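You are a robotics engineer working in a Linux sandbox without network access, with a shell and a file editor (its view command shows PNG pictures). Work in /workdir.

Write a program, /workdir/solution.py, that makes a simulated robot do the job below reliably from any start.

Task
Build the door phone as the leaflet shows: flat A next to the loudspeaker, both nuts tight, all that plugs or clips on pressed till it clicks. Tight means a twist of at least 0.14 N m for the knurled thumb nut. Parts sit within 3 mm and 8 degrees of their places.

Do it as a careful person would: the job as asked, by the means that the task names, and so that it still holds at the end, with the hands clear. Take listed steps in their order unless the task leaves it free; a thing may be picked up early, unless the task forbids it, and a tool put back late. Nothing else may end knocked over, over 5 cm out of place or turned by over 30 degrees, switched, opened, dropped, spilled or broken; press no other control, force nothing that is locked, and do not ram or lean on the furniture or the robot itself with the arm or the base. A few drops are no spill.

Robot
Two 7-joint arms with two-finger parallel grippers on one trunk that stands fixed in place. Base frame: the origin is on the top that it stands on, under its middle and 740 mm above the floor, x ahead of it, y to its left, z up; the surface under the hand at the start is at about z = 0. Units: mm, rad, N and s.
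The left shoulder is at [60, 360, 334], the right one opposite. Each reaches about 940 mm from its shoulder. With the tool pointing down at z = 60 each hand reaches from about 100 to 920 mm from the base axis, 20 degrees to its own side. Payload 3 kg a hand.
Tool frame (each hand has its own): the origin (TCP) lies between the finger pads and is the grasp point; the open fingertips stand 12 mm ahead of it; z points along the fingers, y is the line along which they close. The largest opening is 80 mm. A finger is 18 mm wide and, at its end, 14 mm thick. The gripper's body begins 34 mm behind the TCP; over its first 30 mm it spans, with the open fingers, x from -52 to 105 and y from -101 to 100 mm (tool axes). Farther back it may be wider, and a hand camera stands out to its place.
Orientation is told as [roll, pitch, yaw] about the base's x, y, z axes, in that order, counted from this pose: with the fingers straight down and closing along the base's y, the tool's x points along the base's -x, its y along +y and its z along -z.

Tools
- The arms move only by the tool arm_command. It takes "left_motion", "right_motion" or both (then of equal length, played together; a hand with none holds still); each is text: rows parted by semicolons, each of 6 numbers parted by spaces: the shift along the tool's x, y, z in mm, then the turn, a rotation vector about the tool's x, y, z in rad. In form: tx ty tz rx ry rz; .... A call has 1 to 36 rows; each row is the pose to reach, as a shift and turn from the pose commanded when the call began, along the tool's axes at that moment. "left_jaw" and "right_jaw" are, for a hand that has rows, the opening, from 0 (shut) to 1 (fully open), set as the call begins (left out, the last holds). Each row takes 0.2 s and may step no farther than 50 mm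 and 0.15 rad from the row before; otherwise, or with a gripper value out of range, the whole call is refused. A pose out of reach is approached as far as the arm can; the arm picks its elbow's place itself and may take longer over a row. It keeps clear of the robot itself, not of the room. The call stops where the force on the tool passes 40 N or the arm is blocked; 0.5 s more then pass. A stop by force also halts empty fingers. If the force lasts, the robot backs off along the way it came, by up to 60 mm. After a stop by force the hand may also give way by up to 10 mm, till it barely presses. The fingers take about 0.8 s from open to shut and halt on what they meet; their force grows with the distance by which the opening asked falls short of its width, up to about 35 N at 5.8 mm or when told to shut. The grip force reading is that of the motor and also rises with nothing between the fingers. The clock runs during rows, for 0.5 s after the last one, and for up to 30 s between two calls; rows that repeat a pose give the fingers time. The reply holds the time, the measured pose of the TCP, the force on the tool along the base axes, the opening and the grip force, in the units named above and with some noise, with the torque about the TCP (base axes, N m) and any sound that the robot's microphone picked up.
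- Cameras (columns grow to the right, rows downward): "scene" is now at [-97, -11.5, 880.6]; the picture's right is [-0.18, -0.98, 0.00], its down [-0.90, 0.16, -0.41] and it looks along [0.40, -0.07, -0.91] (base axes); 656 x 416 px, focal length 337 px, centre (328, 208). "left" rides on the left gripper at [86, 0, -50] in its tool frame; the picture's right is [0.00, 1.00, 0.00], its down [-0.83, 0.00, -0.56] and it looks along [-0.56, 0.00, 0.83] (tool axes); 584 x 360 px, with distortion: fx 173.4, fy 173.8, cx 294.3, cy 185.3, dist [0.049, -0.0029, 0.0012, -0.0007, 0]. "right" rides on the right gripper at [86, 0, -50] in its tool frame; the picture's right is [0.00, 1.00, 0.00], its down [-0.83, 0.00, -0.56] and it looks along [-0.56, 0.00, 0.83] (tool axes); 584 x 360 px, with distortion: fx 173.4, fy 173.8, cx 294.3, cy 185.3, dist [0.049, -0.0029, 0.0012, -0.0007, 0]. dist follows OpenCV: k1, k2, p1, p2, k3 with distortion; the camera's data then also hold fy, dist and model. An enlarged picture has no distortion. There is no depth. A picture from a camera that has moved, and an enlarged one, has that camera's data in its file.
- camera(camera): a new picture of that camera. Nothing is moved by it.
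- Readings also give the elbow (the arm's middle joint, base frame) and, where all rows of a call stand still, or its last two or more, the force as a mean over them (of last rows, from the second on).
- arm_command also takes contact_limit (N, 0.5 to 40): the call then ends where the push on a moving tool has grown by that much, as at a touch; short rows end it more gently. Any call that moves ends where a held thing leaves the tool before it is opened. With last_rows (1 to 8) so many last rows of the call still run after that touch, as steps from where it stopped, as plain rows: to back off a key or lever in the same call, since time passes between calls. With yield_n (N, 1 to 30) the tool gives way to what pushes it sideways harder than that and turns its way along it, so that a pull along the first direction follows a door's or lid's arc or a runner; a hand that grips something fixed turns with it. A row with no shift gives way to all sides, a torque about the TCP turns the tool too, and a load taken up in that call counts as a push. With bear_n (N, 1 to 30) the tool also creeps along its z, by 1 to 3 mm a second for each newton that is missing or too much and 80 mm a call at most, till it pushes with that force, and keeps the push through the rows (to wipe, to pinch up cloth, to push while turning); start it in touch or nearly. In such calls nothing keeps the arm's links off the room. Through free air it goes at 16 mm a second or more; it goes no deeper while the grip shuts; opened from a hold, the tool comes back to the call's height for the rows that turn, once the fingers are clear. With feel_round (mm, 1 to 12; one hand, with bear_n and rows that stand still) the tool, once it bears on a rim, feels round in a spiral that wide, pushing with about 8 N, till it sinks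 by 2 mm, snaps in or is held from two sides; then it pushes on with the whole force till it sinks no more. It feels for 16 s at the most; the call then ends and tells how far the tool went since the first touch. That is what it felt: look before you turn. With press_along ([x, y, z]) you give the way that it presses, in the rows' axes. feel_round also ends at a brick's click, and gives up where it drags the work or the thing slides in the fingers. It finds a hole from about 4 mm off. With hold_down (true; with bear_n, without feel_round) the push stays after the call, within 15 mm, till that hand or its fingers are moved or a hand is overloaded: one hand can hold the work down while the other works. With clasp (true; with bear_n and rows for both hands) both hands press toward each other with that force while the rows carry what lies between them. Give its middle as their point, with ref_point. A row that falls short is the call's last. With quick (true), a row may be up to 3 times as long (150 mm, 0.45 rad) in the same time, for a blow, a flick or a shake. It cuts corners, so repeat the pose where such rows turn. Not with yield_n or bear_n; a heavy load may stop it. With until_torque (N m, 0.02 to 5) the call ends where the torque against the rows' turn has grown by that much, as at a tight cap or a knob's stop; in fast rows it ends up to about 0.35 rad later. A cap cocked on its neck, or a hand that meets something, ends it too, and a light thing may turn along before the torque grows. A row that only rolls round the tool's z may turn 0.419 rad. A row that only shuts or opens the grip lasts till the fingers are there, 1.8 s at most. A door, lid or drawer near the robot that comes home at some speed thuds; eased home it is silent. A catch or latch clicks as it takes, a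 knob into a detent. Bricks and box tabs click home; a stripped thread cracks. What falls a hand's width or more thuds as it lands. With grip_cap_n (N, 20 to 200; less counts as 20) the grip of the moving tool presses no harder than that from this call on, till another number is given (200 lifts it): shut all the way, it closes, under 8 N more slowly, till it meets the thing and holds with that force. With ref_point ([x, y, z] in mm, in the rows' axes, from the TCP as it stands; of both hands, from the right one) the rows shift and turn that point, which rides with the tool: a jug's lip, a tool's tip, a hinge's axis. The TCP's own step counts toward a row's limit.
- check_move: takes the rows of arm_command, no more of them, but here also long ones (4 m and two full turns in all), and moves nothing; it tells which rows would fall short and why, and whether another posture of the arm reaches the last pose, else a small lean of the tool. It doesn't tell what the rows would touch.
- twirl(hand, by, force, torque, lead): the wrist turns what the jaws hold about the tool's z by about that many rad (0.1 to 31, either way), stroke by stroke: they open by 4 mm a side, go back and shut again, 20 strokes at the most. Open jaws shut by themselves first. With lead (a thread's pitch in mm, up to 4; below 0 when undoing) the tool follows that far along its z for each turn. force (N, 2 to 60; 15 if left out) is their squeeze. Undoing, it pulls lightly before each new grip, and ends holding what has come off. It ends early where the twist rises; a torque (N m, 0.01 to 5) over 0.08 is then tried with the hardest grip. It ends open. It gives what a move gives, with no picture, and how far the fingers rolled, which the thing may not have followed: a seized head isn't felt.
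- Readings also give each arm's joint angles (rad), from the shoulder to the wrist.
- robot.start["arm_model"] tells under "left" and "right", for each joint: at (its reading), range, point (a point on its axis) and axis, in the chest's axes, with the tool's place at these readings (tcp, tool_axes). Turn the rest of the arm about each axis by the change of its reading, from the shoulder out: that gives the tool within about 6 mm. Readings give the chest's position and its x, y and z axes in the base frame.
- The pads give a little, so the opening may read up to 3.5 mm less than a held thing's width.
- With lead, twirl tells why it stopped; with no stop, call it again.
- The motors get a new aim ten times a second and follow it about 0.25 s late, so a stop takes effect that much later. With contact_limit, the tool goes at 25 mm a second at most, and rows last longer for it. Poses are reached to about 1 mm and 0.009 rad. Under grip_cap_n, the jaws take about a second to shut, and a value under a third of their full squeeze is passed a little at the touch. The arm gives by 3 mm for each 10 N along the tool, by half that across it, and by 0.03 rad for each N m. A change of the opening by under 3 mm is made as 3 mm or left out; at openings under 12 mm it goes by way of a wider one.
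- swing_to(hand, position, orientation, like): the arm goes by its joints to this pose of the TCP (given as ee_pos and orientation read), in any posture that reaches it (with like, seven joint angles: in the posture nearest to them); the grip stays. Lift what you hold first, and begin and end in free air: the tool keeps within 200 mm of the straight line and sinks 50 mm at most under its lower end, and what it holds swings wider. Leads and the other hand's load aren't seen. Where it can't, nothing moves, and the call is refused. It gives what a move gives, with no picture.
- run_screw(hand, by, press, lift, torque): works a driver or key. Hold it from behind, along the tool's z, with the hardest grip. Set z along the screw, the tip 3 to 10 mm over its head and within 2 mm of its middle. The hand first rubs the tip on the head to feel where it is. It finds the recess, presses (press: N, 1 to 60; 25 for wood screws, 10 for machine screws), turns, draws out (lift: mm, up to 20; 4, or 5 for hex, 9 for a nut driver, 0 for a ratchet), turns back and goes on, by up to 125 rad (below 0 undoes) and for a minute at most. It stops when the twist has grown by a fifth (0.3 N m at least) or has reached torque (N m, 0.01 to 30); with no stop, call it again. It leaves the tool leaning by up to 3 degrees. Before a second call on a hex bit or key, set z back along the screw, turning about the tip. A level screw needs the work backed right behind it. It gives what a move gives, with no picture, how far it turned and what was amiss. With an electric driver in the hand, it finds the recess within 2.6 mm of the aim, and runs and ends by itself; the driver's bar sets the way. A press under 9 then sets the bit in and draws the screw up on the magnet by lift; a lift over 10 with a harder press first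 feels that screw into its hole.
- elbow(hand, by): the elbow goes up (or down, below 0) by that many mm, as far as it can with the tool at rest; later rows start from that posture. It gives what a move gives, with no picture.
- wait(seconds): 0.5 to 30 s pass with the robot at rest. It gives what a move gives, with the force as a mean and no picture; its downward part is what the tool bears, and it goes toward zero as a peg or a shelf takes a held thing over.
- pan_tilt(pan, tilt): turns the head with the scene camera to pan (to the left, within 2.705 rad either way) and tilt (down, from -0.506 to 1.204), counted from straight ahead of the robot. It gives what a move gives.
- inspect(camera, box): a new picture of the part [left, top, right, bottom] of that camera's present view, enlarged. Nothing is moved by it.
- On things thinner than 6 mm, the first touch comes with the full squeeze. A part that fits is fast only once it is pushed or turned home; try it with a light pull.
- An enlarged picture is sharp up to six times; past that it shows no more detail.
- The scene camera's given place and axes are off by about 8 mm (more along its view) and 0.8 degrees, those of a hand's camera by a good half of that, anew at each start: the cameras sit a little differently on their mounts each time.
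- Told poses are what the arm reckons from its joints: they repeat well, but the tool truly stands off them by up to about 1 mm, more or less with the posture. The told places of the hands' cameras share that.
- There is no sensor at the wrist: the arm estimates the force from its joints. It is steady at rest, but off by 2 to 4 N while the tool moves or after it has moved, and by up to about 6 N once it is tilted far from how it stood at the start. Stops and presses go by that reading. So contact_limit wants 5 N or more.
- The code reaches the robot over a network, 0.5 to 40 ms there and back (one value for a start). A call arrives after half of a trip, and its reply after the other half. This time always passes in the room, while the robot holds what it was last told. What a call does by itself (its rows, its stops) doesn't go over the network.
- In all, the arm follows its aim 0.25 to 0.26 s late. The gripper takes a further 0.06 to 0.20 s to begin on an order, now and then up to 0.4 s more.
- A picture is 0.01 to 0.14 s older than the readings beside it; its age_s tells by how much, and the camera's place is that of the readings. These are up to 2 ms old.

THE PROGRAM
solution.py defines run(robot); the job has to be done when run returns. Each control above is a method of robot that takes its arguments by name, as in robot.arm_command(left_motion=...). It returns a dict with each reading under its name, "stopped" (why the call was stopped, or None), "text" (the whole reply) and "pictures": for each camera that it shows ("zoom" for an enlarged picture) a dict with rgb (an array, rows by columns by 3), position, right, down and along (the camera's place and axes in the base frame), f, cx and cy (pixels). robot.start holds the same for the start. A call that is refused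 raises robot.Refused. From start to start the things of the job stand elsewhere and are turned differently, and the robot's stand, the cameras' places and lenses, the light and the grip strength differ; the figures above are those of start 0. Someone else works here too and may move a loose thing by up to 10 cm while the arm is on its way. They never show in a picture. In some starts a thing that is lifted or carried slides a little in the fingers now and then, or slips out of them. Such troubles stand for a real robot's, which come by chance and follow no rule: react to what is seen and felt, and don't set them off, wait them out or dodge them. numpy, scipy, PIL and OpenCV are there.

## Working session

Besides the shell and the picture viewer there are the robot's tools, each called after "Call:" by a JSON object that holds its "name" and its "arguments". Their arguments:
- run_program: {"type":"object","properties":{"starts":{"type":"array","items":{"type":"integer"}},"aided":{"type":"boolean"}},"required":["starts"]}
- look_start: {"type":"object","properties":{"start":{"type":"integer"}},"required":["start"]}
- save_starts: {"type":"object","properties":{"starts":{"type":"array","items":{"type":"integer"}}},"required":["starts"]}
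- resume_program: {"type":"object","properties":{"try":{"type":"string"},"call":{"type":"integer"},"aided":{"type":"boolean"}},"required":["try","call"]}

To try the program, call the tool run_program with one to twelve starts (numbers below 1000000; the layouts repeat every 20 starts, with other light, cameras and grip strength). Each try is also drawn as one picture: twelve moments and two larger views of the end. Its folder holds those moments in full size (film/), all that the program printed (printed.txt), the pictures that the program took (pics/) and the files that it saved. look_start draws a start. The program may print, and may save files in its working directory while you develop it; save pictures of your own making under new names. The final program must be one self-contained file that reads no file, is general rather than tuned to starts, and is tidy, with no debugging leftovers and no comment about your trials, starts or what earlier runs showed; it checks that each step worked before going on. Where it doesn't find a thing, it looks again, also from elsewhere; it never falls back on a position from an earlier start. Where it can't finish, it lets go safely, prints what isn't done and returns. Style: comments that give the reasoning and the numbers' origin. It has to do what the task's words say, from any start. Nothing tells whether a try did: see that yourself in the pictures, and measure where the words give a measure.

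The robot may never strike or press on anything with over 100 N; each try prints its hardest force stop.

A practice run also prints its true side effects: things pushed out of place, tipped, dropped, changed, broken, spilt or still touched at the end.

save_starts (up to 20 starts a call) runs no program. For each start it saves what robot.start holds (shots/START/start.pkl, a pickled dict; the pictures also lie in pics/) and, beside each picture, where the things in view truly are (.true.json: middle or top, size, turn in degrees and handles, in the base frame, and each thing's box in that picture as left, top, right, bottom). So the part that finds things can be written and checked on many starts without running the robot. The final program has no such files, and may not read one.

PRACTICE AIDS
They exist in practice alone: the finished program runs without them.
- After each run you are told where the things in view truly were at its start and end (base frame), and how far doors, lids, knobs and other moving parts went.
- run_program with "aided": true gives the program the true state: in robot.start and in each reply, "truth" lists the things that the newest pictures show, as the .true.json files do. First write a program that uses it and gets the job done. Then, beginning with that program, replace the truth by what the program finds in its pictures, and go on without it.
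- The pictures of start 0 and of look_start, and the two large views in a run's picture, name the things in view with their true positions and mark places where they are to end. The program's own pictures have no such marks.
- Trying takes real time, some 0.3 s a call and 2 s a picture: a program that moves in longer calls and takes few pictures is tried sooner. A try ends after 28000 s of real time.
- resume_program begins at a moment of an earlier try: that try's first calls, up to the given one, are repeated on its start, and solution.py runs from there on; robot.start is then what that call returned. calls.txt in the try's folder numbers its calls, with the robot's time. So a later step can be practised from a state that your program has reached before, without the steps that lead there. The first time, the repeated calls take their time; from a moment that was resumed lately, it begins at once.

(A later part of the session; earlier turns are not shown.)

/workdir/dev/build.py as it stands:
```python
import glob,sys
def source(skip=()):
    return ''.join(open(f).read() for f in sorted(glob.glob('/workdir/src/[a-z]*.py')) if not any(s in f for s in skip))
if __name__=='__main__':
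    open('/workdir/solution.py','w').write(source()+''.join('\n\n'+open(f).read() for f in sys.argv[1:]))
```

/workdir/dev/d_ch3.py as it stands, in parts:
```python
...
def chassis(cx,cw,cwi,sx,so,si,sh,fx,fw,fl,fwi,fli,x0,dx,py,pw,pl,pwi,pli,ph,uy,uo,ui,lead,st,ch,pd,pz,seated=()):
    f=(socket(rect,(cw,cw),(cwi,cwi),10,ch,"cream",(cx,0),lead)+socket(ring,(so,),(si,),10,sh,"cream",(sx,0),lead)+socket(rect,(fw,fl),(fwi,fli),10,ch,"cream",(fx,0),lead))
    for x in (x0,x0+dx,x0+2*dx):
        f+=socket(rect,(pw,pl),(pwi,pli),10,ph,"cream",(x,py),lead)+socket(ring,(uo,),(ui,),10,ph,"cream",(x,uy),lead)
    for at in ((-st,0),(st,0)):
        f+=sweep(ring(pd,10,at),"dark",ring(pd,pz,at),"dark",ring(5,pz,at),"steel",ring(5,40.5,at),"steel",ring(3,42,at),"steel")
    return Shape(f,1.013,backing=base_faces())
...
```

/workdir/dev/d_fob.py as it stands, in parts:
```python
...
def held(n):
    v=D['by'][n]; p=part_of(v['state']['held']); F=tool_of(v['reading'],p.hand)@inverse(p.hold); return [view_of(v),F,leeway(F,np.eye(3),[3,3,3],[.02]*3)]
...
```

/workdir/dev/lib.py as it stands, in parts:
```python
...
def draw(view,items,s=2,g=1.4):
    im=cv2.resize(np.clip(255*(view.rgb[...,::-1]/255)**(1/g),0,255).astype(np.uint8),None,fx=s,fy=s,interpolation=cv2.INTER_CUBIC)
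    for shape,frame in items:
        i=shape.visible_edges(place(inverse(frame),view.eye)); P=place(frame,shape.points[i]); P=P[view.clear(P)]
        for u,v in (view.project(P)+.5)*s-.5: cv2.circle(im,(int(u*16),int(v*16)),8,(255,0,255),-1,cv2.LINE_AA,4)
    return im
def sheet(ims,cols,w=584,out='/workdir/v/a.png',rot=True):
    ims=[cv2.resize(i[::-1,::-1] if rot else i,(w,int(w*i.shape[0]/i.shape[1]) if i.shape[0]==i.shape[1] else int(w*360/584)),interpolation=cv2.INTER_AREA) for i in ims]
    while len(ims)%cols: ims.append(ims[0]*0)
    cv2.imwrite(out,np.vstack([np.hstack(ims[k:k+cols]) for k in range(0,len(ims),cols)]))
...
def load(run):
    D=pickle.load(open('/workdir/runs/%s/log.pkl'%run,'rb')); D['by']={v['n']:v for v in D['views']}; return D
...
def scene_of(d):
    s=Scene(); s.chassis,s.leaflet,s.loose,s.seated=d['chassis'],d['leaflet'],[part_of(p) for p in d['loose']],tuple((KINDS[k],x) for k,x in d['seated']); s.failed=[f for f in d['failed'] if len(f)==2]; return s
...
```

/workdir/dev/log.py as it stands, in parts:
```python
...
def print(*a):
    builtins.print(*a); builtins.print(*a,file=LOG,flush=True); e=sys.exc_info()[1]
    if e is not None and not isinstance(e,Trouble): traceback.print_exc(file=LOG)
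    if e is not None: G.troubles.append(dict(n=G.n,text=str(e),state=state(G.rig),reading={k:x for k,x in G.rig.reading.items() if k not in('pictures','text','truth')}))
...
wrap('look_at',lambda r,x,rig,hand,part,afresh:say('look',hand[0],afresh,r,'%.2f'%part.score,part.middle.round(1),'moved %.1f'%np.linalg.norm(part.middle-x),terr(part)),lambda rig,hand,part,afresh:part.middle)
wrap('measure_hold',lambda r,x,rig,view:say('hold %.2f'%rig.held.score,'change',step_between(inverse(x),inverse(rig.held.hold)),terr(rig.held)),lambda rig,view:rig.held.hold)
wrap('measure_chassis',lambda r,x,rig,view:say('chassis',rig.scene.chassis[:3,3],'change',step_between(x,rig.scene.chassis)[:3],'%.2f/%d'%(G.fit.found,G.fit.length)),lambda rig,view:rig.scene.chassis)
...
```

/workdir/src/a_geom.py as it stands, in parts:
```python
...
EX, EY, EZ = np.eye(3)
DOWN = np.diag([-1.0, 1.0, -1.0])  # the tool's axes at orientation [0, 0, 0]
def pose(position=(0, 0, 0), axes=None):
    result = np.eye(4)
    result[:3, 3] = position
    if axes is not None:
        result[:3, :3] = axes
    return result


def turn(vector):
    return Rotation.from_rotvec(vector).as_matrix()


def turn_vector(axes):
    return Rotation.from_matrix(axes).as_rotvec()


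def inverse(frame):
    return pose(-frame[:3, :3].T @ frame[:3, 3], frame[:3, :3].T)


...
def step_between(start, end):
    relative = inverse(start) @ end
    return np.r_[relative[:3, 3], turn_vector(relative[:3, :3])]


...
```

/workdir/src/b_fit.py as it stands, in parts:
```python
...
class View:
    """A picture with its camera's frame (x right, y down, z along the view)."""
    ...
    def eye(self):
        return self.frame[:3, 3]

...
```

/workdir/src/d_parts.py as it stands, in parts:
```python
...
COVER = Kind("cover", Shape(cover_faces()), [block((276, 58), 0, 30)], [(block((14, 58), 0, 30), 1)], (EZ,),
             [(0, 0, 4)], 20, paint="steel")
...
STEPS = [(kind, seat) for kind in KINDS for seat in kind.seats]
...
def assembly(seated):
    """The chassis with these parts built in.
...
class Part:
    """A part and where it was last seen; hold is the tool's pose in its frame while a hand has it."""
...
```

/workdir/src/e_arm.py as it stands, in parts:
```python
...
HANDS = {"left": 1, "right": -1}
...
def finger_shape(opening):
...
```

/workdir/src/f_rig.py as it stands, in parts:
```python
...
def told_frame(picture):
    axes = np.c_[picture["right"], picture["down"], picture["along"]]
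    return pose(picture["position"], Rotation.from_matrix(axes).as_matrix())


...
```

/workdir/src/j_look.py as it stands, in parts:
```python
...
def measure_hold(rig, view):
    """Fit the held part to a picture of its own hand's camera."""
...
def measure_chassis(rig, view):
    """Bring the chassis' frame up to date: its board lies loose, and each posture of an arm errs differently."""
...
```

```bash
cd /workdir/dev && cat > t45.py <<'EOF'
from lib import *
import json,os,sys
for run in ('039_start102','039_start107'):
    fs=sorted(glob.glob(f'/workdir/runs/{run}/pics/*zoom*.json'))
    print(run,len(fs))
    for f in fs[-48:-8]:
        j=json.load(open(f)); 
        a=np.array(j['along']); r=np.array(j['right']); print(os.path.basename(f),np.round(j['position']),a.round(2),r.round(2),round(j['f']))
EOF
python3 t45.py
```

```text
039_start102 140
392_zoom.json [ 239. -473.  166.] [-0.19  0.01 -0.98] [0.07 1.   0.  ] 700
395_zoom.json [ 363. -254.  238.] [-0.31  0.77 -0.55] [ 0.87  0.   -0.49] 695
397_zoom.json [ 363. -254.  238.] [-0.31  0.77 -0.55] [ 0.87  0.   -0.49] 690
400_zoom.json [319. -54. 158.] [-0.05 -1.   -0.08] [ 0.87 -0.   -0.49] 909
408_zoom.json [308. -87. 136.] [-0.07 -0.99 -0.12] [ 0.87  0.   -0.49] 735
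413_zoom.json [195. -68. 138.] [ 0.49 -0.28 -0.83] [ 0.49  0.87 -0.  ] 735
414_zoom.json [195. -68. 138.] [ 0.49 -0.28 -0.83] [ 0.49  0.87 -0.  ] 533
417_zoom.json [195. -67. 116.] [ 0.5  -0.27 -0.82] [0.49 0.87 0.01] 573
427_zoom.json [195. -67. 144.] [ 0.49 -0.28 -0.83] [ 0.49  0.87 -0.  ] 610
432_zoom.json [419.  -2. 183.] [-0.07 -0.56 -0.83] [ 0.99 -0.12 -0.  ] 252
434_zoom.json [419.  -2. 133.] [-0.07 -0.56 -0.83] [ 0.99 -0.12  0.  ] 196
441_zoom.json [420.  -1. 145.] [-0.07 -0.56 -0.83] [ 0.99 -0.12  0.  ] 181
443_zoom.json [390. -34. 145.] [ 0.   -0.55 -0.83] [ 1. -0.  0.] 181
444_zoom.json [390. -34. 145.] [ 0.   -0.55 -0.83] [ 1. -0.  0.] 243
447_zoom.json [292. -34. 122.] [ 0.   -0.56 -0.83] [1. 0. 0.] 181
460_zoom.json [292. -29. 132.] [-0.   -0.55 -0.84] [ 1.  0. -0.] 181
465_zoom.json [392. -36. 146.] [ 0.01 -0.52 -0.85] [1.   0.01 0.01] 181
466_zoom.json [392. -36. 146.] [ 0.01 -0.52 -0.85] [1.   0.   0.01] 242
469_zoom.json [292. -35. 124.] [ 0.   -0.53 -0.85] [ 1. -0.  0.] 181
479_zoom.json [290. -37. 140.] [ 0.   -0.52 -0.85] [ 1. -0.  0.] 228
484_zoom.json [ 435. -337.  170.] [-0.54 -0.15 -0.83] [ 0.26 -0.97 -0.  ] 729
486_zoom.json [ 437. -336.  120.] [-0.55 -0.15 -0.83] [ 0.26 -0.97 -0.  ] 859
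492_zoom.json [ 438. -337.  131.] [-0.55 -0.14 -0.83] [ 0.25 -0.97 -0.  ] 701
496_zoom.json [291.  90. 147.] [-0.   -0.56 -0.83] [ 1.    0.   -0.01] 700
497_zoom.json [291.  90. 147.] [-0.   -0.56 -0.83] [ 1.    0.   -0.01] 489
500_zoom.json [290.  89. 125.] [-0.   -0.57 -0.82] [ 1. -0. -0.] 519
522_zoom.json [303. -82. 158.] [-0.09  0.56 -0.83] [-0.99 -0.15  0.  ] 604
526_zoom.json [ 501. -259.  170.] [-0.54 -0.15 -0.83] [ 0.26 -0.96  0.  ] 737
528_zoom.json [ 494. -237.  120.] [-0.49 -0.28 -0.83] [ 0.51 -0.86 -0.  ] 859
535_zoom.json [ 496. -237.  131.] [-0.49 -0.29 -0.82] [ 0.5  -0.87  0.  ] 696
539_zoom.json [ 375. -219.  145.] [-0.54 -0.14 -0.83] [ 0.27 -0.96 -0.01] 696
540_zoom.json [ 375. -218.  145.] [-0.54 -0.14 -0.83] [ 0.27 -0.96 -0.01] 482
544_zoom.json [ 374. -219.  124.] [-0.54 -0.13 -0.83] [ 0.26 -0.97 -0.01] 519
565_zoom.json [ 367. -206.  160.] [-0.5  -0.22 -0.84] [ 0.41 -0.91 -0.01] 604
570_zoom.json [ 253. -536.  188.] [ 0.07 -0.02 -1.  ] [ 0.26  0.97 -0.  ] 738
572_zoom.json [ 229. -530.  145.] [ 0.07 -0.02 -1.  ] [ 0.25  0.97 -0.  ] 856
578_zoom.json [ 228. -530.  157.] [ 0.07 -0.01 -1.  ] [0.26 0.97 0.01] 700
583_zoom.json [302. -76. 183.] [-0.03  0.07 -1.  ] [-0.96 -0.27  0.01] 696
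584_zoom.json [302. -76. 183.] [-0.03  0.07 -1.  ] [-0.96 -0.27  0.01] 517
587_zoom.json [302. -77. 161.] [-0.03  0.07 -1.  ] [-0.97 -0.26  0.01] 524
039_start107 164
542_zoom.json [238.  89. 152.] [ 0.56 -0.   -0.83] [-0.  1. -0.] 634
547_zoom.json [474.  -5. 189.] [ 0.    0.56 -0.83] [-1.    0.01 -0.  ] 263
549_zoom.json [475.  -5. 138.] [-0.    0.56 -0.83] [-1. -0.  0.] 206
556_zoom.json [474.  -5. 150.] [ 0.    0.56 -0.83] [-1.    0.01  0.  ] 181
559_zoom.json [440.  -3. 148.] [ 0.    0.56 -0.83] [-1.    0.01  0.  ] 181
560_zoom.json [440.  -3. 148.] [ 0.    0.56 -0.83] [-1.    0.01  0.  ] 252
565_zoom.json [341.  -4. 125.] [-0.    0.57 -0.82] [-1.    0.01  0.01] 181
575_zoom.json [340.  -5. 138.] [ 0.    0.56 -0.83] [-1.    0.01  0.  ] 181
580_zoom.json [440.  -3. 150.] [-0.    0.53 -0.85] [-1.    0.01  0.01] 181
581_zoom.json [440.  -3. 150.] [-0.    0.53 -0.85] [-1.    0.01  0.01] 257
585_zoom.json [341.  -3. 128.] [-0.    0.53 -0.85] [-1.    0.01  0.01] 181
597_zoom.json [340.  -3. 139.] [-0.01  0.52 -0.85] [-1.    0.    0.01] 181
602_zoom.json [442.   3. 155.] [-0.    0.47 -0.88] [-1.    0.01  0.  ] 181
603_zoom.json [442.   2. 155.] [ 0.    0.47 -0.88] [-1.    0.01  0.  ] 259
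607_zoom.json [340.   1. 134.] [ 0.    0.47 -0.88] [-1.  0. -0.] 181
617_zoom.json [340.   1. 145.] [-0.    0.47 -0.88] [-1.    0.    0.01] 181
622_zoom.json [439.   8. 160.] [-0.    0.4  -0.92] [-1.    0.01  0.01] 181
623_zoom.json [440.   8. 160.] [-0.    0.4  -0.92] [-1.    0.01  0.01] 261
627_zoom.json [339.   8. 139.] [ 0.    0.4  -0.92] [-1.    0.01  0.  ] 181
637_zoom.json [339.  16. 153.] [ 0.01  0.4  -0.92] [-1.    0.01 -0.  ] 236
642_zoom.json [ 345. -222.  170.] [ 0.4   0.4  -0.83] [-0.7   0.71 -0.  ] 746
644_zoom.json [ 344. -220.  120.] [ 0.4   0.4  -0.83] [-0.7   0.71 -0.  ] 893
650_zoom.json [ 344. -220.  132.] [ 0.4   0.4  -0.83] [-0.7   0.71 -0.  ] 725
654_zoom.json [279. 142. 147.] [ 0.4   0.39 -0.83] [-0.7   0.71 -0.  ] 725
655_zoom.json [279. 142. 147.] [ 0.4   0.39 -0.83] [-0.7   0.71 -0.  ] 501
658_zoom.json [279. 142. 126.] [ 0.4   0.39 -0.83] [-0.7   0.71 -0.  ] 538
681_zoom.json [268. 154. 158.] [ 0.46  0.32 -0.83] [-0.57  0.82 -0.  ] 621
686_zoom.json [ 514. -136.  170.] [-0.48  0.29 -0.83] [-0.51 -0.86 -0.  ] 729
688_zoom.json [ 516. -136.  121.] [-0.49  0.28 -0.83] [-0.51 -0.86  0.  ] 859
694_zoom.json [ 516. -136.  131.] [-0.49  0.29 -0.83] [-0.51 -0.86 -0.  ] 696
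698_zoom.json [255. -18. 146.] [ 0.55 -0.15 -0.82] [ 0.27  0.96 -0.  ] 705
699_zoom.json [255. -18. 146.] [ 0.55 -0.15 -0.82] [ 0.27  0.96 -0.  ] 486
702_zoom.json [255. -19. 125.] [ 0.55 -0.15 -0.82] [ 0.26  0.97 -0.  ] 522
722_zoom.json [421. -71. 158.] [-0.53  0.19 -0.83] [-0.34 -0.94 -0.  ] 604
727_zoom.json [ 521. -345.  162.] [-0.54  0.15 -0.83] [-0.26 -0.96 -0.01] 720
729_zoom.json [ 521. -344.  112.] [-0.54  0.14 -0.83] [-0.26 -0.97  0.  ] 836
735_zoom.json [ 520. -345.  124.] [-0.54  0.15 -0.83] [-0.26 -0.96 -0.  ] 686
740_zoom.json [383. 246. 144.] [-0.28 -0.49 -0.83] [ 0.86 -0.5   0.  ] 686
741_zoom.json [383. 246. 144.] [-0.28 -0.49 -0.83] [ 0.86 -0.5   0.  ] 482
745_zoom.json [383. 245. 123.] [-0.29 -0.49 -0.83] [ 0.86 -0.5  -0.  ] 512
```

```bash
cd /workdir && cat src/c_shapes.py | sed -n 1,132p; grep -n "cover\|chassis\|door\|base" runs/039_start107/*.txt | grep -v calls | head -20; ls runs/039_start107 runs/039_start107/film
```

```text
# ---------------------------------------------------------------------------
# What the things look like. All sizes were measured in enlarged pictures.
# A part's frame has its origin under its foot and is turned as the chassis is
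# when the part sits right: x runs from the TOP end down the door phone.
# ---------------------------------------------------------------------------

CAMERA_X, SPEAKER_X, FLATS_X, FOB_X, STUD_X = -90, -48, (-8, 24, 56), 92, 122
PLATE_Y, PUSH_Y = 9, -15.5
BOARD_SIZE, BOARD_TOP = (720, 270), 9.0
DECAL = 0.05  # prints lie this much above their face


def solid(outline, size, low, high, colour, at=(0, 0)):
    return sweep(colour, outline(*size, low, at), colour, outline(*size, high, at), colour)


def socket(outline, outer, inner, floor, top, colour, at, lead=0.0):
    """A wall round a hole, with a bevel that leads into it."""
    mouth = [outline(*np.add(inner, 2 * lead), top, at), colour] if lead else []
    return sweep(outline(*outer, floor, at), colour, outline(*outer, top, at), colour, *mouth,
                 outline(*inner, top - 1.2 * lead, at), colour, outline(*inner, floor, at))


def base_faces():
    return solid(rect, (284, 66), 0, 4, "dark") + solid(rect, (270, 52), 4, 10, "dark")


def socket_faces():
    faces = (socket(rect, (27, 27), (20.7, 20.7), 10, 16, "cream", (CAMERA_X, 0), 1)
             + socket(ring, (43.2,), (37,), 10, 15, "cream", (SPEAKER_X, 0), 1)
             + socket(rect, (25, 33), (18.7, 26.7), 10, 16, "cream", (FOB_X, 0), 1))
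    for x in FLATS_X:
        faces += socket(rect, (16, 28), (11.6, 23.7), 10, 18, "cream", (x, PLATE_Y), 1)
        faces += socket(ring, (14.2,), (8.6,), 10, 18, "cream", (x, PUSH_Y), 1)
    for at in ((-STUD_X, 0), (STUD_X, 0)):
        faces += sweep(ring(9.6, 10, at), "dark", ring(9.6, 31, at), "dark", ring(5, 31, at), "steel",
                       ring(5, 40.5, at), "steel", ring(3, 42, at), "steel")
    return faces


def camera_faces():
    return (solid(rect, (20, 20), 0, 5, "dark") + solid(rect, (30, 30), 5, 17, "green")
            + sweep(ring(13.9, 17), "dark", ring(13.9, 28.3), "dark", ring(12.5, 29), "dark", ring(8, 29.2), "glass")
            + [(rect(18, 4, 17 + DECAL, (0, -12)), "white")])


def speaker_faces():
    return sweep("steel", ring(36, 0), "steel", ring(36, 15), "steel", ring(31, 15), "dark", ring(10, 15), "grey")


def fob_faces():
    # From afar the coil's three turns blur into one band.
    coil = sweep(ring(24.3, 19 + DECAL, (0, 3)), UNKNOWN, ring(13.8, 19 + DECAL, (0, 3)))
    return (solid(rect, (18, 26), 0, 5, "dark") + solid(rect, (28, 40), 5, 19, "blue") + coil
            + [(rect(18, 4, 19 + DECAL, (0, -16)), "white")])


def plate_faces(colour):
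    return solid(rect, (11, 23), 0, 7, colour) + solid(rect, (14, 26), 7, 25, colour)


def push_faces():
    return sweep("dark", ring(6, 0), "dark", ring(8, 1), "dark", ring(8, 7), "chrome", ring(13, 7), "chrome",
                 ring(13, 25), "chrome", ring(11, 26), UNKNOWN)


def cover_faces():
    top = 30 + DECAL
    holes = [ring(6.6, top, (x, 0)) for x in (-STUD_X, STUD_X)] + [ring(16, top, (CAMERA_X, 0))]
    for x in FLATS_X:
        holes += [rect(16, 28, top, (x, PLATE_Y)), ring(15, top, (x, PUSH_Y))]
    return (sweep("steel", rect(276, 58, 0), UNKNOWN, rect(276, 58, 30), "steel")
            + [(rect(28, 42, top, (FOB_X, 0)), "grey")] + [(hole, UNKNOWN) for hole in holes])


def nut_faces():
    return sweep("black", ring(5.5, 0), "dark", ring(20, 0), "dark", ring(20, 14.5), "dark", ring(19.3, 15), "dark")


def bezel_faces():
    return sweep("black", ring(15, 0), "dark", ring(26, 0), "dark", ring(26, 11), "dark", ring(24, 12), "dark",
                 ring(18, 12), "glass")


def hood_faces():
    """Three walls 3 mm thick; the side walls slope down toward the open end and have a lead-in below."""
    half = np.array([[32.5, 32.5, 30], [-5, 32.5, 52], [-32.5, 32.5, 52]])
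    outside = np.vstack([half, half[::-1] * [1, -1, 1]])
    inside = outside - np.c_[[0, 0, -3, -3, 0, 0], np.sign(outside[:, 1]) * 3, np.zeros(6)]
    high = np.vstack([outside, inside[::-1]])
    throat = high * [1, 1, 0] + 6 * EZ
    low = high * [1, 1, 0] + 1.2 * np.outer(np.sign(high[:, 1]) * (np.arange(12) >= 6), EY)
    strips = [[k, k + 1, 10 - k, 11 - k] for k in range(5)]
    # Grooves set the end wall off from the side walls.
    end_wall = np.array([[-32.5 - DECAL, y, z] for y, z in ((29.7, 0), (-29.7, 0), (-29.5, 52), (29.5, 52))])
    return (sweep(low, "dark", throat, "dark", high) + [(high[strip], "dark") for strip in strips]
            + [(low[strip[::-1]], "dark") for strip in strips] + [(end_wall, "dark")])


# The board's nests for the parts, as (outer size, hole, place), and the chassis' cradle; in the chassis' frame.
NESTS = ([((30, 38), (19, 27), (-315, -20)), ((32, 32), (21, 21), (-250, -20))]
         + [((20, 20), (8.5, 8.5), (x, 30)) for x in (190, 245, 300)]
         + [((23, 35), (12, 24), (x, -35)) for x in (190, 245, 300)])
NEST_HEIGHT, CRADLE, BOARD_MIDDLE = 8, (297, 79), (0, 50)


def nest_faces():
    faces = socket(rect, CRADLE, (287, 69), 0, 4, "dark", (0, 0))
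    for outer, hole, at in NESTS:
        faces += socket(rect, outer, hole, 0, NEST_HEIGHT, "dark", at)
    return faces


# The leaflet is a sheet that leans back at 60 degrees; its frame lies on the table, in the sheet's plane.
LEAFLET_SIZE, LEAFLET_SHEET = (420, 300), pose(axes=turn(EX * np.pi / 3))


def leaflet_faces():
    """The sheet, and the boldest patches in its drawing of the finished phone."""
    faces = [(rect(*LEAFLET_SIZE, 0, (0, 155)), "white"), (rect(182, 42, DECAL, (100, 50)), "grey"),
             (rect(18, 27, 2 * DECAL, (160, 50)), "dark"), (ring(16, 2 * DECAL, (42, 50)), "glass")]
    faces += [(rect(10, 18, 2 * DECAL, (x, 55.5)), colour) for x, colour in ((95, "red"), (116, "yellow"), (136, "teal"))]
    return [(place(LEAFLET_SHEET, corners), colour) for corners, colour in faces]


# The strokes of the word FLAT on a name plate, in mm along and across the line of text.
LETTERING = np.array([[-9.9, -2, -9.9, 2], [-9.9, 1.85, -7.3, 1.85], [-9.9, -0.15, -7.4, -0.15],
                      [-6, -2, -6, 2], [-6, -1.85, -3.4, -1.85],
                      [-2.5, -2, -0.85, 2], [-0.85, 2, 0.8, -2], [-1.9, -0.75, 0.2, -0.75],
                      [1.4, 1.85, 4.6, 1.85], [3, -2, 3, 2]])
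runs/039_start107/printed.txt:1:cover: the cover didn't go in
runs/039_start107/printed.txt:2:cover: the cover didn't go in
runs/039_start107/printed.txt:3:cover: the cover didn't go in
runs/039_start107/printed.txt:4:The door phone is built.
runs/039_start107:
calls.txt
film
film.png
pics
printed.txt
solution.py

runs/039_start107/film:
00_0s.png
01_41s.png
02_111s.png
03_143s.png
04_209s.png
05_296s.png
06_407s.png
07_563s.png
08_786s.png
09_941s.png
10_1165s.png
11_1359s.png
```

```bash
cd /workdir && cat src/b_fit.py
```

```text
# ---------------------------------------------------------------------------
# Pictures, and fitting a shape's edges to them
# ---------------------------------------------------------------------------


# Each paint's RGB at a middling exposure, and how dim or bright it gets in shade or glare.
PAINTS = {"dark": ((46, 51, 54), 0, 85), "grey": ((86, 84, 86), 55, 140), "steel": ((150, 150, 154), 55, 255),
          "white": ((205, 205, 208), 110, 255), "cream": ((165, 158, 138), 80, 240), "glass": ((46, 57, 92), 30, 130),
          "red": ((181, 68, 64), 35, 210), "yellow": ((206, 170, 50), 45, 210), "teal": ((61, 155, 167), 40, 200),
          "blue": ((72, 94, 160), 35, 180), "green": ((50, 82, 63), 25, 140), "chrome": ((150, 150, 154), 55, 255),
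          "black": ((25, 27, 28), 0, 55)}
BOARD_GREEN = 69, 93, 86
UNKNOWN = "unknown"  # the paint of holes and mirroring faces, which show whatever is there
EDGE_WAYS = 8
PAINT_MAP = {name: EDGE_WAYS + number for number, name in enumerate(PAINTS)}  # the maps of edges come first
MARGIN = 100  # blank pixels round the maps, for stencils that reach beyond the picture


def chroma(rgb):
    """Colour ratios that stay the same in light and shade."""
    levels = np.log(np.asarray(rgb, np.float32) + 15)
    return levels[..., 0] - levels[..., 1], levels[..., 2] - levels[..., 1]


def likeness(rgb, paint):
    """From 0 to 1: how well each pixel passes for that paint."""
    typical, dimmest, brightest = PAINTS[paint]
    (a, b), (want_a, want_b) = chroma(rgb), chroma(typical)
    size = np.hypot(want_a, want_b)
    # Glare and deep shade wash a colour out, to about half of its strength.
    strength = np.clip((a * want_a + b * want_b) / max(size ** 2, 1e-4), 0.55, 1.35)
    miss = ((a - strength * want_a) ** 2 + (b - strength * want_b) ** 2) / (0.1 + 0.08 * size) ** 2
    level = rgb.mean(-1)
    return np.exp(-0.5 * (miss + ((level - np.clip(level, dimmest, brightest)) / 12) ** 2))


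def off_board(rgb):
    """From 0 to 1: how far each pixel's colour is from the board's, which keeps to within 0.05 in light and shade."""
    (a, b), (want_a, want_b) = chroma(rgb), chroma(BOARD_GREEN)
    return 1 - np.exp(-0.5 * ((a - want_a) ** 2 + (b - want_b) ** 2) / 0.06 ** 2)


def gleam(rgb):
    """From 0 to 1: is it brighter or darker here than all round? That tells round chrome from the grey table."""
    level = np.uint8(np.clip(rgb.mean(-1), 0, 255))
    # The window is 40 mm wide or more, so that a bell push fills less than half of it.
    contrast = np.abs(np.log((level + np.float32(30)) / (cv2.medianBlur(level, 61) + np.float32(30))))
    return np.clip((cv2.dilate(contrast, np.ones((3, 3))) - 0.04) / 0.1, 0, 1)


def faint(one, other):
    """Is an edge between these paints ("" for the surroundings) likely to be faint?"""
    return (one == other) | (np.isin(one, ("", UNKNOWN)) & np.isin(other, ("", UNKNOWN)))


def edge_maps(rgb):
    """From 0 to 1, for each of eight directions: is there a step across it near this pixel?"""
    levels = cv2.GaussianBlur(np.log(rgb + 30), (0, 0), 0.8)
    dx, dy = (cv2.Sobel(levels, -1, *order, scale=1 / 8) for order in ((1, 0), (0, 1)))
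    xx, xy, yy = (dx * dx).sum(2), (dx * dy).sum(2), (dy * dy).sum(2)
    # Grain and soft shadows stay under 0.03 a pixel; a part's outline has 0.12 and more.
    strength = np.clip((np.sqrt(xx + yy) - 0.03) / 0.1, 0, 1)
    for angle in np.arange(EDGE_WAYS) * 2 * np.pi / EDGE_WAYS:
        aligned = ((xx - yy) * np.cos(angle) + 2 * xy * np.sin(angle)) / (xx + yy + 1e-9)
        yield cv2.blur((strength * np.clip(aligned, 0, 1) ** 2).astype(np.float32), (3, 3))


class View:
    """A picture with its camera's frame (x right, y down, z along the view)."""

    def __init__(self, picture, frame):
        self.rgb = np.ascontiguousarray(picture["rgb"]).astype(np.float32)
        self.frame = frame
        self.focal = np.array([picture["f"], picture.get("fy", picture["f"])])
        # The told centre counts from the picture's edge, arrays from the first pixel's middle.
        self.centre = np.array([picture["cx"], picture["cy"]]) - 0.5
        self.bend = picture.get("dist", (0, 0))[:2]
        self.size = np.array(self.rgb.shape[1::-1])
        self.screens = []  # (shape, frame) of things that may stand in the way
        self.forget_cues()
        self.explain([])

    @property
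    def eye(self):
        return self.frame[:3, 3]

    def project(self, points):
        local = (points - self.eye) @ self.frame[:3, :3]
        flat = local[..., :2] / np.maximum(local[..., 2:], 1.0)
        spread = np.minimum((flat ** 2).sum(-1, keepdims=True), 8.0)
        return self.centre + self.focal * flat * (1 + spread * (self.bend[0] + spread * self.bend[1]))

    def inside(self, pixels, margin=0):
        return ((pixels >= margin) & (pixels <= self.size - 1 - margin)).all(-1)

    def scale(self, point):
        """Pixels a millimetre at that point."""
        return self.focal[0] / max((point - self.eye) @ self.frame[:3, 2], 1.0)

    def sample(self, pixels):
        pixels = pixels.astype(np.float32)
        return cv2.remap(self.rgb, pixels[..., 0], pixels[..., 1], cv2.INTER_LINEAR,
                         borderMode=cv2.BORDER_REPLICATE)

    def cues(self, point, cell):
        """Maps of edges and paints (0 to 255), with pixels of about cell mm at that point; and their scale."""
        shrink = 1 / max(1, round(self.scale(point) * cell))
        if shrink not in self.all_cues:
            rgb = cv2.resize(self.rgb, None, fx=shrink, fy=shrink, interpolation=cv2.INTER_AREA)
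            smooth = cv2.GaussianBlur(rgb, (0, 0), 0.7)
            foreign = off_board(smooth)
            paints = (foreign * likeness(smooth, paint) * (gleam(smooth) if paint == "chrome" else 1) for paint in PAINTS)
            maps = itertools.chain(edge_maps(rgb), paints)
            self.all_cues[shrink] = np.array([np.uint8(255 * one) for one in maps])
        if shrink not in self.open_cues:
            maps = self.all_cues[shrink]
            maps = maps * cv2.resize(self.unexplained, maps.shape[:0:-1], interpolation=cv2.INTER_NEAREST)
            self.open_cues[shrink] = np.pad(maps, ((0, 0), (MARGIN, MARGIN), (MARGIN, MARGIN)))
        return self.open_cues[shrink], shrink

    def forget_cues(self):
        self.all_cues, self.open_cues = {}, {}

    def explain(self, things):
        """Blank out these (shape, frame) and no others, so that a search doesn't take them for something else."""
        covered = np.zeros(self.rgb.shape[:2], np.uint8)
        for shape, frame in things:
            triangles = place(frame, shape.triangles)
            ahead = ((triangles - self.eye) @ self.frame[:3, 2] > 10).all(1)
            for corners in np.round(self.project(triangles[ahead])).astype(np.int32):
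                cv2.fillConvexPoly(covered, corners, 1)
        self.unexplained = 1 - cv2.dilate(covered, np.ones((5, 5)))
        self.open_cues = {}

    def clear(self, points, screens=()):
        """Which of these points neither the view's own screens nor these hide."""
        shown = np.ones(len(points), bool)
        for shape, frame in [*self.screens, *screens]:
            back = inverse(frame)
            shown &= ~shape.hides(place(back, self.eye), place(back, points))
        return shown


def mosaic(views, centre, reach, scale=1.7):
    """Pictures from one standpoint, joined into one that looks straight down on centre +- reach (x, y)."""
    eye, size = views[0].eye, np.round(2 * scale * np.array(reach)).astype(int)
    corner = centre[:2] + np.array(reach) * [-1, 1]
    column, row = np.meshgrid(*(np.arange(count) + 0.5 for count in size))
    ground = np.stack([corner[0] + column / scale, corner[1] - row / scale, 0 * row], -1)

    def blended(strip):
        total, weights = 0, 0
        for view in views:
            pixels = view.project(strip)
            # Each picture fades out toward its border, so that no seam shows; sharper ones count more.
            room = np.minimum(pixels, view.size - 1 - pixels).min(-1, keepdims=True)
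            weight = np.exp(np.clip(room, -150, 25) / 4) * view.focal[0] ** 6
            total, weights = total + weight * view.sample(pixels), weights + weight
        return np.float32(total / weights)

    rgb = np.vstack([blended(strip) for strip in np.array_split(ground, 16)])
    cx, cy = scale * (eye[:2] - corner) * [1, -1]
    joined = View({"rgb": rgb, "f": scale * eye[2], "cx": cx, "cy": cy}, pose(eye, np.diag([1.0, -1, -1])))
    joined.screens = views[0].screens
    return joined


class EdgeMatch:
    """For each visible edge point of a shape, the steps in the picture across that edge."""

    CHOICES = 3

    def __init__(self, shape, frame, view, reach, screens):
        self.view = view
        eye = place(inverse(frame), view.eye)
        index = shape.visible_edges(eye, view.inside(view.project(place(frame, shape.points)), 3))
        self.index = index = index[view.clear(place(frame, shape.points[index]), screens)]
        if not len(index):
            return
        self.points = shape.apparent(index, eye)
        world = place(frame, self.points)
        self.scale = view.scale(world.mean(0))
        self.pixels = view.project(world)
        along = view.project(place(frame, self.points + shape.tangents[index])) - self.pixels
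        self.weights = shape.weights[index] * np.minimum(np.linalg.norm(along, axis=1) / self.scale, 1)
        along = unit(along)
        self.across = along[:, ::-1] * [1, -1]

        # Between two paints the step has a known direction; within one paint it is only shading.
        aside = unit(np.cross(shape.tangents[index], self.points - eye)) * 0.25
        sides = [shape.colours_seen(eye, shape.points[index] + way * aside) for way in (-1, 1)]
        paints = [np.array([PAINTS[colour][0] if colour not in ("", "steel", "chrome", UNKNOWN) else (np.nan,) * 3
                            for colour in side]) for side in sides]
        expected = unit(np.nan_to_num((paints[1] - paints[0]) / (paints[1] + paints[0] + 60)))
        self.weights = self.weights * np.where(faint(*sides), 0.3, 1)

        span = int(reach * self.scale) + 3
        offsets = np.arange(-span, span + 1)
        line = self.pixels[:, None] + offsets[:, None] * self.across[:, None]
        # Averaging along the edge takes out the grain.
        gap = np.clip(self.scale / 4, 0.7, 2.0)
        profile = sum(view.sample(line + k * gap * along[:, None]) for k in (-2, -1, 0, 1, 2)) / 5
        change = profile[:, 2:] - profile[:, :-2]
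        slope = np.linalg.norm(change, axis=2)
        slope *= np.einsum("nkc,nc->nk", change, expected) >= 0
        before, here, after = slope[:, :-2], slope[:, 1:-1], slope[:, 2:]
        # Steps count against the local brightness, as dark parts have faint edges.
        peaks = ((here >= before) & (here > after)) * here / (profile[:, 2:-2].mean(2) + 30)
        best = np.argsort(-peaks, axis=1)[:, :self.CHOICES]
        before, here, after, peaks = (np.take_along_axis(x, best, 1) for x in (before, here, after, peaks))
        fine = 0.5 * (before - after) / np.minimum(before - 2 * here + after, -1e-9)
        self.offsets = offsets[2:-2][best] + np.clip(fine, -0.5, 0.5)
        # Grain gives steps up to about 0.05; from 0.25 on an edge is beyond doubt.
        self.strengths = np.clip((peaks - 0.05) / 0.2, 0, 1)

    def moved(self, world):
        """How far, in mm across the edge, the points have moved in the picture."""
        return ((self.view.project(world) - self.pixels) * self.across).sum(-1) / self.scale

    def misses(self, world, tolerance):
        """Distance in mm from each point to its likeliest step, and the trust in that."""
        tolerance = max(tolerance, 0.7 / self.scale)
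        miss = self.offsets / self.scale - self.moved(world)[:, None]
        trust = self.strengths / (1 + (miss / tolerance) ** 2) ** 2
        rows, best = np.arange(len(miss)), trust.argmax(1)
        return miss[rows, best], trust[rows, best] * self.weights

    def weakest_share(self, trust):
        """The share of the edges that was found, for the direction in which it is least."""
        found, wanted = ((self.across.T * weights) @ self.across for weights in (trust, self.weights))
        return np.linalg.eigvals(np.linalg.solve(wanted + 1e-3 * np.eye(2), found)).real.min()


@dataclass
class Fit:
    """A fitted frame, and what the edges tell of it."""

    frame: np.ndarray
    information: np.ndarray
    length: float = 0.0  # of the visible edges
    found: float = 0.0  # the share of them that the picture has
    weakest: float = 0.0  # that share in the worst direction


def fit_edges(shape, frame, view, slack, reaches=(2.5, 1.2, 0.7), screens=()):
    """Move the frame till the shape's edges lie on the picture's edges.

    slack is a 6 x 6 information matrix that holds the frame near its first value.
    screens are (shape, frame) of things that the shape stands in, which hide some of its edges.
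    """
    first = frame
    probes = np.diag([0.05] * 3 + [0.002] * 3)
    for reach in reaches:
        match = EdgeMatch(shape, frame, view, reach, screens)
        if len(match.index) <= 5:
            return Fit(first, np.zeros((6, 6)))
        slope = np.stack([match.moved(place(nudged(frame, probe), match.points)) / probe.sum() for probe in probes], 1)
        for tolerance in reach * np.array([0.8, 0.6, 0.45, 0.35]):
            miss, trust = match.misses(place(frame, match.points), tolerance)
            # Neighbouring points err alike, so each counts as good to 0.3 mm or 2 px only.
            weighted = slope.T * trust / max(0.3, 2 / match.scale) ** 2
            gained, pull = weighted @ slope, weighted @ miss + slack @ step_between(frame, first)
            frame = nudged(frame, np.linalg.solve(gained + slack, pull))
    _, trust = match.misses(place(frame, match.points), max(0.6, 1.6 / match.scale))
    weight = match.weights.sum()
    return Fit(frame, gained, weight * shape.spacing, trust.sum() / weight, match.weakest_share(trust))


def leeway(frame, axes, shifts, turns):
    """Information matrix for expected errors (mm, rad) along the given axes."""
    local = np.kron(np.eye(2), frame[:3, :3].T @ axes)
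    return local @ np.diag(1 / np.r_[shifts, turns] ** 2) @ local.T


# ---------------------------------------------------------------------------
# Searching a picture for a shape
# ---------------------------------------------------------------------------


def spread_directions(count):
    height = 1 - (2 * np.arange(count) + 1) / count
    angle = np.arange(count) * np.pi * (3 - np.sqrt(5))
    return np.c_[np.sqrt(1 - height ** 2) * np.cos(angle), np.sqrt(1 - height ** 2) * np.sin(angle), height]


SIGHT_LINES = spread_directions(400)  # 10 degrees apart
EDGE_MARKS, FACE_MARKS, RIM_MARKS = 64, 48, 24


def picked(weights, count):
    """So many indices, spread evenly over the weights."""
    total = np.cumsum(weights)
    return np.searchsorted(total, (np.arange(count) + 0.5) / count * total[-1])


@functools.lru_cache(maxsize=None)
def stencil(shape, sight_line):
    """What to expect of a shape from that side.

    Returns marks on its edges, on its faces and just outside its outline; the edges' tangents;
    and for the other marks the map to read: the paint that a face has and its surroundings lack.
    """
    toward = SIGHT_LINES[sight_line]
    eye = shape.middle + toward * max(300, 3 * shape.radius)
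    index = shape.visible_edges(eye)
    points, tangents = shape.points[index], shape.tangents[index]
    aside = np.cross(tangents, unit(eye - points))
    length, aside = shape.weights[index] * np.linalg.norm(aside, axis=1), unit(aside)
    left, right = (shape.colours_seen(eye, points + way * 0.25 * aside) for way in (-1, 1))
    edges = picked(length * np.where(faint(left, right), 0.2, 1), EDGE_MARKS)
    rim = picked(length * (left != right) * np.where((left == "") | (right == ""), 1, 0.01), RIM_MARKS)
    outside = points[rim] + aside[rim] * np.where(left[rim] == "", -2.5, 2.5)[:, None]

    axes = frame_along(toward, EY)
    flat = (shape.corners - shape.middle) @ axes
    grid = np.stack(np.meshgrid(*np.linspace(flat.min(0), flat.max(0), 36).T[:2], 0), -1).reshape(-1, 3)
    rays = shape.middle + grid @ axes.T - eye
    share, face = shape.hits(eye, eye + rays)
    painted = np.isfinite(share) & (shape.colours[face] != UNKNOWN)
    hit = painted if painted.any() else np.isfinite(share)
    surface, paints = eye + rays[hit] * share[hit, None], shape.colours[face[hit]]
    # A small patch of its own paint tells more than its area would suggest.
    _, group, area = np.unique(paints, return_inverse=True, return_counts=True)
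    order = np.argsort(group, kind="stable")
    faces = order[picked(area[group[order]] ** -0.5, FACE_MARKS)]
    paints = np.r_[paints[faces], np.where(left == "", right, left)[rim]]
    return (np.vstack([shape.apparent(index[edges], eye), surface[faces], outside]), tangents[edges],
            np.array([PAINT_MAP.get(paint, PAINT_MAP["chrome"]) for paint in paints]))


def stencil_scores(shape, view, frames, shifts, cell):
    """How well the picture bears out each frame (rows) after each shift (columns), up to about 1."""
    axes, origins = frames[:, :3, :3], frames[:, None, :3, 3]
    middle = (axes @ shape.middle).mean(0) + origins.mean((0, 1))
    lines = ((view.eye - middle) @ axes @ SIGHT_LINES.T).argmax(1)
    marks, tangents, paints = (np.array(x) for x in zip(*(stencil(shape, line) for line in lines)))
    marks = marks @ np.swapaxes(axes, 1, 2) + origins
    pixels = view.project(marks)
    along = view.project(marks[:, :EDGE_MARKS] + tangents @ np.swapaxes(axes, 1, 2)) - pixels[:, :EDGE_MARKS]
    ways = np.round(np.arctan2(-along[..., 0], along[..., 1]) / np.pi * EDGE_WAYS).astype(int) % EDGE_WAYS

    maps, shrink = view.cues(middle, cell)
    _, height, width = maps.shape
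    cells = np.round((pixels + 0.5) * shrink - 0.5).astype(int) + MARGIN
    cells = np.clip(cells, MARGIN // 2, np.array([width, height]) - 1 - MARGIN // 2)
    steps = np.round((view.project(middle + shifts) - view.project(middle)) * shrink).astype(int)
    steps = np.clip(steps, -MARGIN // 2, MARGIN // 2) @ [1, width]
    places = (np.c_[ways, paints] * height * width + cells @ [1, width]).T
    scores = np.zeros((len(frames), len(shifts)), np.float32)
    for group, weight in zip(np.split(places, [EDGE_MARKS, EDGE_MARKS + FACE_MARKS]), (0.5, 0.5, -0.25)):
        total = np.zeros(scores.shape, np.uint16)
        for column in group:
            total += maps.ravel().take(column[:, None] + steps)
        scores += total * np.float32(weight / 255 / len(group))
    return scores


def grid_shifts(reach, step, axes=np.eye(3)):
    """A square of shifts in the plane of the first two axes."""
    ticks = np.arange(-(reach // step), reach // step + 1) * step
    return np.array(list(itertools.product(ticks, ticks, [0]))) @ axes.T


def best_placings(shape, view, frames, shifts, count, cell=0.65):
    """The likeliest few of these frames, each with its best shift, as (score, frame)."""
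    frames = np.array(frames)
    scores = stencil_scores(shape, view, frames, shifts, cell)
    order = np.argsort(-scores.max(1))[:count]
    return [(scores[k].max(), shifted(frames[k], shifts[scores[k].argmax()])) for k in order]
```

```bash
cd /workdir/dev && cat > t46.py <<'EOF'
from lib import *
import json,sys
def views(run,ref,hand):
    D=load(ref); st=D['views'][-1]['state']; corr=st['corr'][hand]; gain=st['gains'][hand]; told_m=D['told'][hand]
    def get(n):
        j=json.load(open(f'/workdir/runs/{run}/pics/{n:03d}_zoom.json')); j['rgb']=cv2.imread(f'/workdir/runs/{run}/pics/{n:03d}_zoom.png')[...,::-1]
        T=told_frame(j); return j,T
    return D,st,corr,gain,told_m,get
for run,ref,hand,ns in (('039_start107','040_start107',None,(556,559,560,565,575,580,581,585,602,603,607,622,623,627)),):
    for hand in HANDS:
        D,st,corr,gain,told_m,get=views(run,ref,hand); print(hand,step_between(np.eye(4),corr),st['chassis'][:3,3]); 
    print(json.load(open(f'/workdir/runs/{run}/pics/565_zoom.json')))
    print(json.load(open(f'/workdir/runs/{run}/pics/560_zoom.json')))
EOF
python3 t46.py; grep -n "" ../runs/039_start107/calls.txt | sed -n 545,580p
```

```text
left [-0.36 -1.63  3.2  -0.   -0.01  0.01] [340.14  80.23   9.  ]
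right [ 1.51  0.38  0.6   0.01  0.   -0.  ] [340.14  80.23   9.  ]
{'position': [340.9, -4.2, 125.2], 'right': [-0.9998, 0.0148, 0.0114], 'down': [0.0186, 0.8243, 0.5659], 'along': [-0.0011, 0.566, -0.8244], 'f': 181.4, 'cx': 293.1, 'cy': 185.0, 'age_s': 0.05}
{'position': [439.9, -3.0, 148.0], 'right': [-1.0, 0.0066, 0.0028], 'down': [0.007, 0.8296, 0.5583], 'along': [0.0014, 0.5583, -0.8296], 'f': 252.1, 'cx': 187.8, 'cy': 176.5, 'age_s': 0.044}
545:545 767.7 s arm_command
546:546 769.0 s arm_command
547:547 785.9 s arm_command
548:548 787.2 s arm_command
549:549 788.4 s arm_command
550:550 788.4 s inspect
551:551 789.6 s arm_command
552:552 790.7 s swing_to
553:553 791.6 s arm_command
554:554 792.3 s arm_command
555:555 792.3 s inspect
556:556 792.7 s inspect
557:557 795.8 s arm_command
558:558 796.5 s arm_command
559:559 798.6 s arm_command
560:560 798.6 s inspect
561:561 799.8 s arm_command
562:562 800.5 s arm_command
563:563 802.6 s arm_command
564:564 803.9 s arm_command
565:565 805.2 s arm_command
566:566 806.5 s arm_command
567:567 807.8 s arm_command
568:568 821.5 s arm_command
569:569 822.8 s arm_command
570:570 822.8 s inspect
571:571 824.1 s arm_command
572:572 825.2 s swing_to
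573:573 826.1 s arm_command
574:574 827.0 s arm_command
575:575 827.0 s inspect
576:576 827.2 s inspect
577:577 830.0 s arm_command
578:578 832.1 s arm_command
579:579 832.1 s inspect
580:580 833.4 s arm_command
```

```bash
cd /workdir/dev && cat > t46.py <<'EOF'
from lib import *
import json,sys
def replay(run,ref,hand,seq):
    D=load(ref); st=D['views'][-1]['state']; corr=st['corr'][hand]; gain=st['gains'][hand]; told_m=D['told'][hand]
    sc=scene_of(st); sc.loose=[]; sc.seated=tuple(STEPS[:9]); ims=[]
    class R(Rig):
        def __init__(s): s.scene=sc
        def tool(s,h): return s.T
    rig=R(); rig.held=None
    for n,what in seq:
        j=json.load(open(f'/workdir/runs/{run}/pics/{n:03d}_zoom.json')); j['rgb']=cv2.imread(f'/workdir/runs/{run}/pics/{n:03d}_zoom.png')[...,::-1]
        rig.T=T=told_frame(j)@inverse(told_m); w=View(j,T@corr@inverse(T)@told_frame(j)); w.rgb*=gain; w.screens=[(finger_shape(56.8),T)]
        if rig.held is None:
            s=np.sign(T[:3,0]@sc.chassis[:3,0]); H=pose([0,0,35],DOWN if s<0 else turn(EZ*np.pi)@DOWN); rig.held=Part(COVER,T@inverse(H),0,hand,H,58)
        if what=='h':
            measure_hold(rig,w); p=rig.held; rel=inverse(sc.chassis)@p.frame
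            print(n,'hold %.2f'%p.score,p.hold[:3,3],turn_vector(p.hold[:3,:3]@DOWN if p.hold[0,0]<0 else p.hold[:3,:3]@DOWN@turn(EZ*np.pi)).round(3),'cover in chassis',rel[:3,3],turn_vector(rel[:3,:3]).round(3),'tool',T[:3,3])
            ims.append(draw(w,[(COVER.shape,p.frame)],2))
        else:
            w.screens.append((COVER.shape,T@inverse(rig.held.hold))); measure_chassis(rig,w); print(n,'chassis',sc.chassis[:3,3],turn_vector(sc.chassis[:3,:3]).round(4))
            ims.append(draw(w,[(assembly(sc.seated),sc.chassis)],2))
    return ims
if sys.argv[1]=='107':
    hand=sys.argv[2]
    ims=replay('039_start107','040_start107',hand,[(556,'h'),(559,'h'),(560,'c'),(565,'h'),(575,'h'),(580,'h'),(581,'c'),(585,'h'),(597,'h'),(602,'h'),(603,'c'),(607,'h'),(617,'h'),(622,'h'),(623,'c'),(627,'h')])
    sheet([ims[k] for k in (2,3,4,15)],2,900)
else:
    hand=sys.argv[2]
    ims=replay('039_start102','040_start102',hand,[(441,'h'),(443,'h'),(444,'c'),(447,'h'),(460,'h'),(465,'h'),(466,'c'),(469,'h')])
    sheet([ims[k] for k in (2,3,4,7)],2,900)
EOF
OPENBLAS_NUM_THREADS=1 python3 t46.py 102 left; OPENBLAS_NUM_THREADS=1 python3 t46.py 107 right
```

```text
441 hold 0.90 [-0.76 -0.27 29.77] [ 0.  0. -0.] cover in chassis [-33.1  118.8   57.48] [-0.   -0.   -0.13] tool [408.66 -86.15  94.85]
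443 hold 0.87 [-0.65 -0.25 29.73] [ 0.01  0.   -0.  ] cover in chassis [-0.36 99.48 56.17] [ 0.    0.01 -0.  ] tool [ 389.32 -119.45   93.53]
444 chassis [ 291.68 -119.94    9.59] [ 0.    0.   -1.57]
447 hold 0.87 [-0.55 -0.33 29.72] [ 0.01  0.   -0.  ] cover in chassis [ 0.43  0.03 32.16] [-0.   -0.01  0.  ] tool [ 291.53 -119.74   71.47]
460 hold 0.88 [-0.19 -0.32 29.01] [0.   0.05 0.  ] cover in chassis [-4.54 -0.12 41.48] [-0.01 -0.04  0.  ] tool [ 291.46 -114.26   80.06]
465 hold 0.87 [-0.29 -0.22 29.01] [0.   0.05 0.  ] cover in chassis [ -0.19 100.85  53.32] [0. 0. 0.] tool [ 392.28 -119.42   91.83]
466 chassis [ 291.11 -118.28    9.42] [-0.    0.   -1.57]
469 hold 0.89 [-0.22 -0.31 29.01] [0.   0.05 0.  ] cover in chassis [ 0.81  0.39 31.83] [-0.   -0.01  0.  ] tool [ 291.32 -118.73   70.26]
556 hold 0.89 [-1.32  0.3  33.81] [-0.   -0.01 -0.01] cover in chassis [ -0.08 134.73  56.19] [-0.  0.  0.] tool [475.17  81.66  99.02]
559 hold 0.92 [-1.35  0.35 33.75] [-0.01 -0.01 -0.01] cover in chassis [ -1.98 100.03  54.27] [0. 0. 0.] tool [440.46  83.57  97.04]
560 chassis [340.72  81.19   9.08] [ 0.    0.01 -1.57]
565 hold 0.93 [-1.3   0.35 33.76] [-0.01 -0.01 -0.01] cover in chassis [-0.87  0.5  32.29] [-0.01  0.   -0.  ] tool [341.85  82.74  75.15]
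575 hold 0.93 [-1.57  0.35 33.59] [-0.01 -0.04 -0.  ] cover in chassis [-1.06 -0.44 44.56] [ 0.01  0.04 -0.  ] tool [340.62  82.06  87.27]
580 hold 0.90 [-1.61  0.37 33.59] [-0.01 -0.04 -0.  ] cover in chassis [ 0.33 99.34 54.1 ] [-0. -0.  0.] tool [440.59  81.5   96.6 ]
581 chassis [340.56  81.25   8.99] [ 0.    0.01 -1.57]
585 hold 0.94 [-1.58  0.36 33.61] [-0.01 -0.04 -0.  ] cover in chassis [ 0.4   0.01 31.68] [-0.  0.  0.] tool [341.11  81.99  74.29]
597 hold 0.95 [-2.55  0.34 32.7 ] [-0.   -0.11 -0.  ] cover in chassis [ 0.18 -1.48 42.76] [-0.01  0.06  0.  ] tool [339.71  81.15  84.54]
602 hold 0.91 [-2.59  0.36 32.66] [-0.   -0.11 -0.  ] cover in chassis [ -0.92 101.27  54.7 ] [-0.  0. -0.] tool [442.39  83.68  96.22]
603 chassis [339.82  79.61   9.24] [ 0.    0.01 -1.57]
607 hold 0.95 [-2.56  0.32 32.69] [-0.   -0.11 -0.  ] cover in chassis [-0.31  0.24 32.33] [0. 0. 0.] tool [340.37  82.    74.28]
617 hold 0.97 [-3.81  0.31 31.33] [-0.  -0.2 -0. ] cover in chassis [-0.83 -0.17 44.38] [-0.    0.08  0.  ] tool [340.19  81.29  85.16]
622 hold 0.92 [-3.87  0.32 31.34] [-0.   -0.19 -0.  ] cover in chassis [-1.03 99.17 54.12] [-0.01  0.   -0.  ] tool [439.65  83.82  94.6 ]
623 chassis [339.53  79.8    9.58] [ 0.01  0.01 -1.57]
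627 hold 0.97 [-3.8   0.31 31.35] [-0.  -0.2 -0. ] cover in chassis [-0.52 -0.04 32.06] [ 0. -0. -0.] tool [339.88  83.63  73.01]
```

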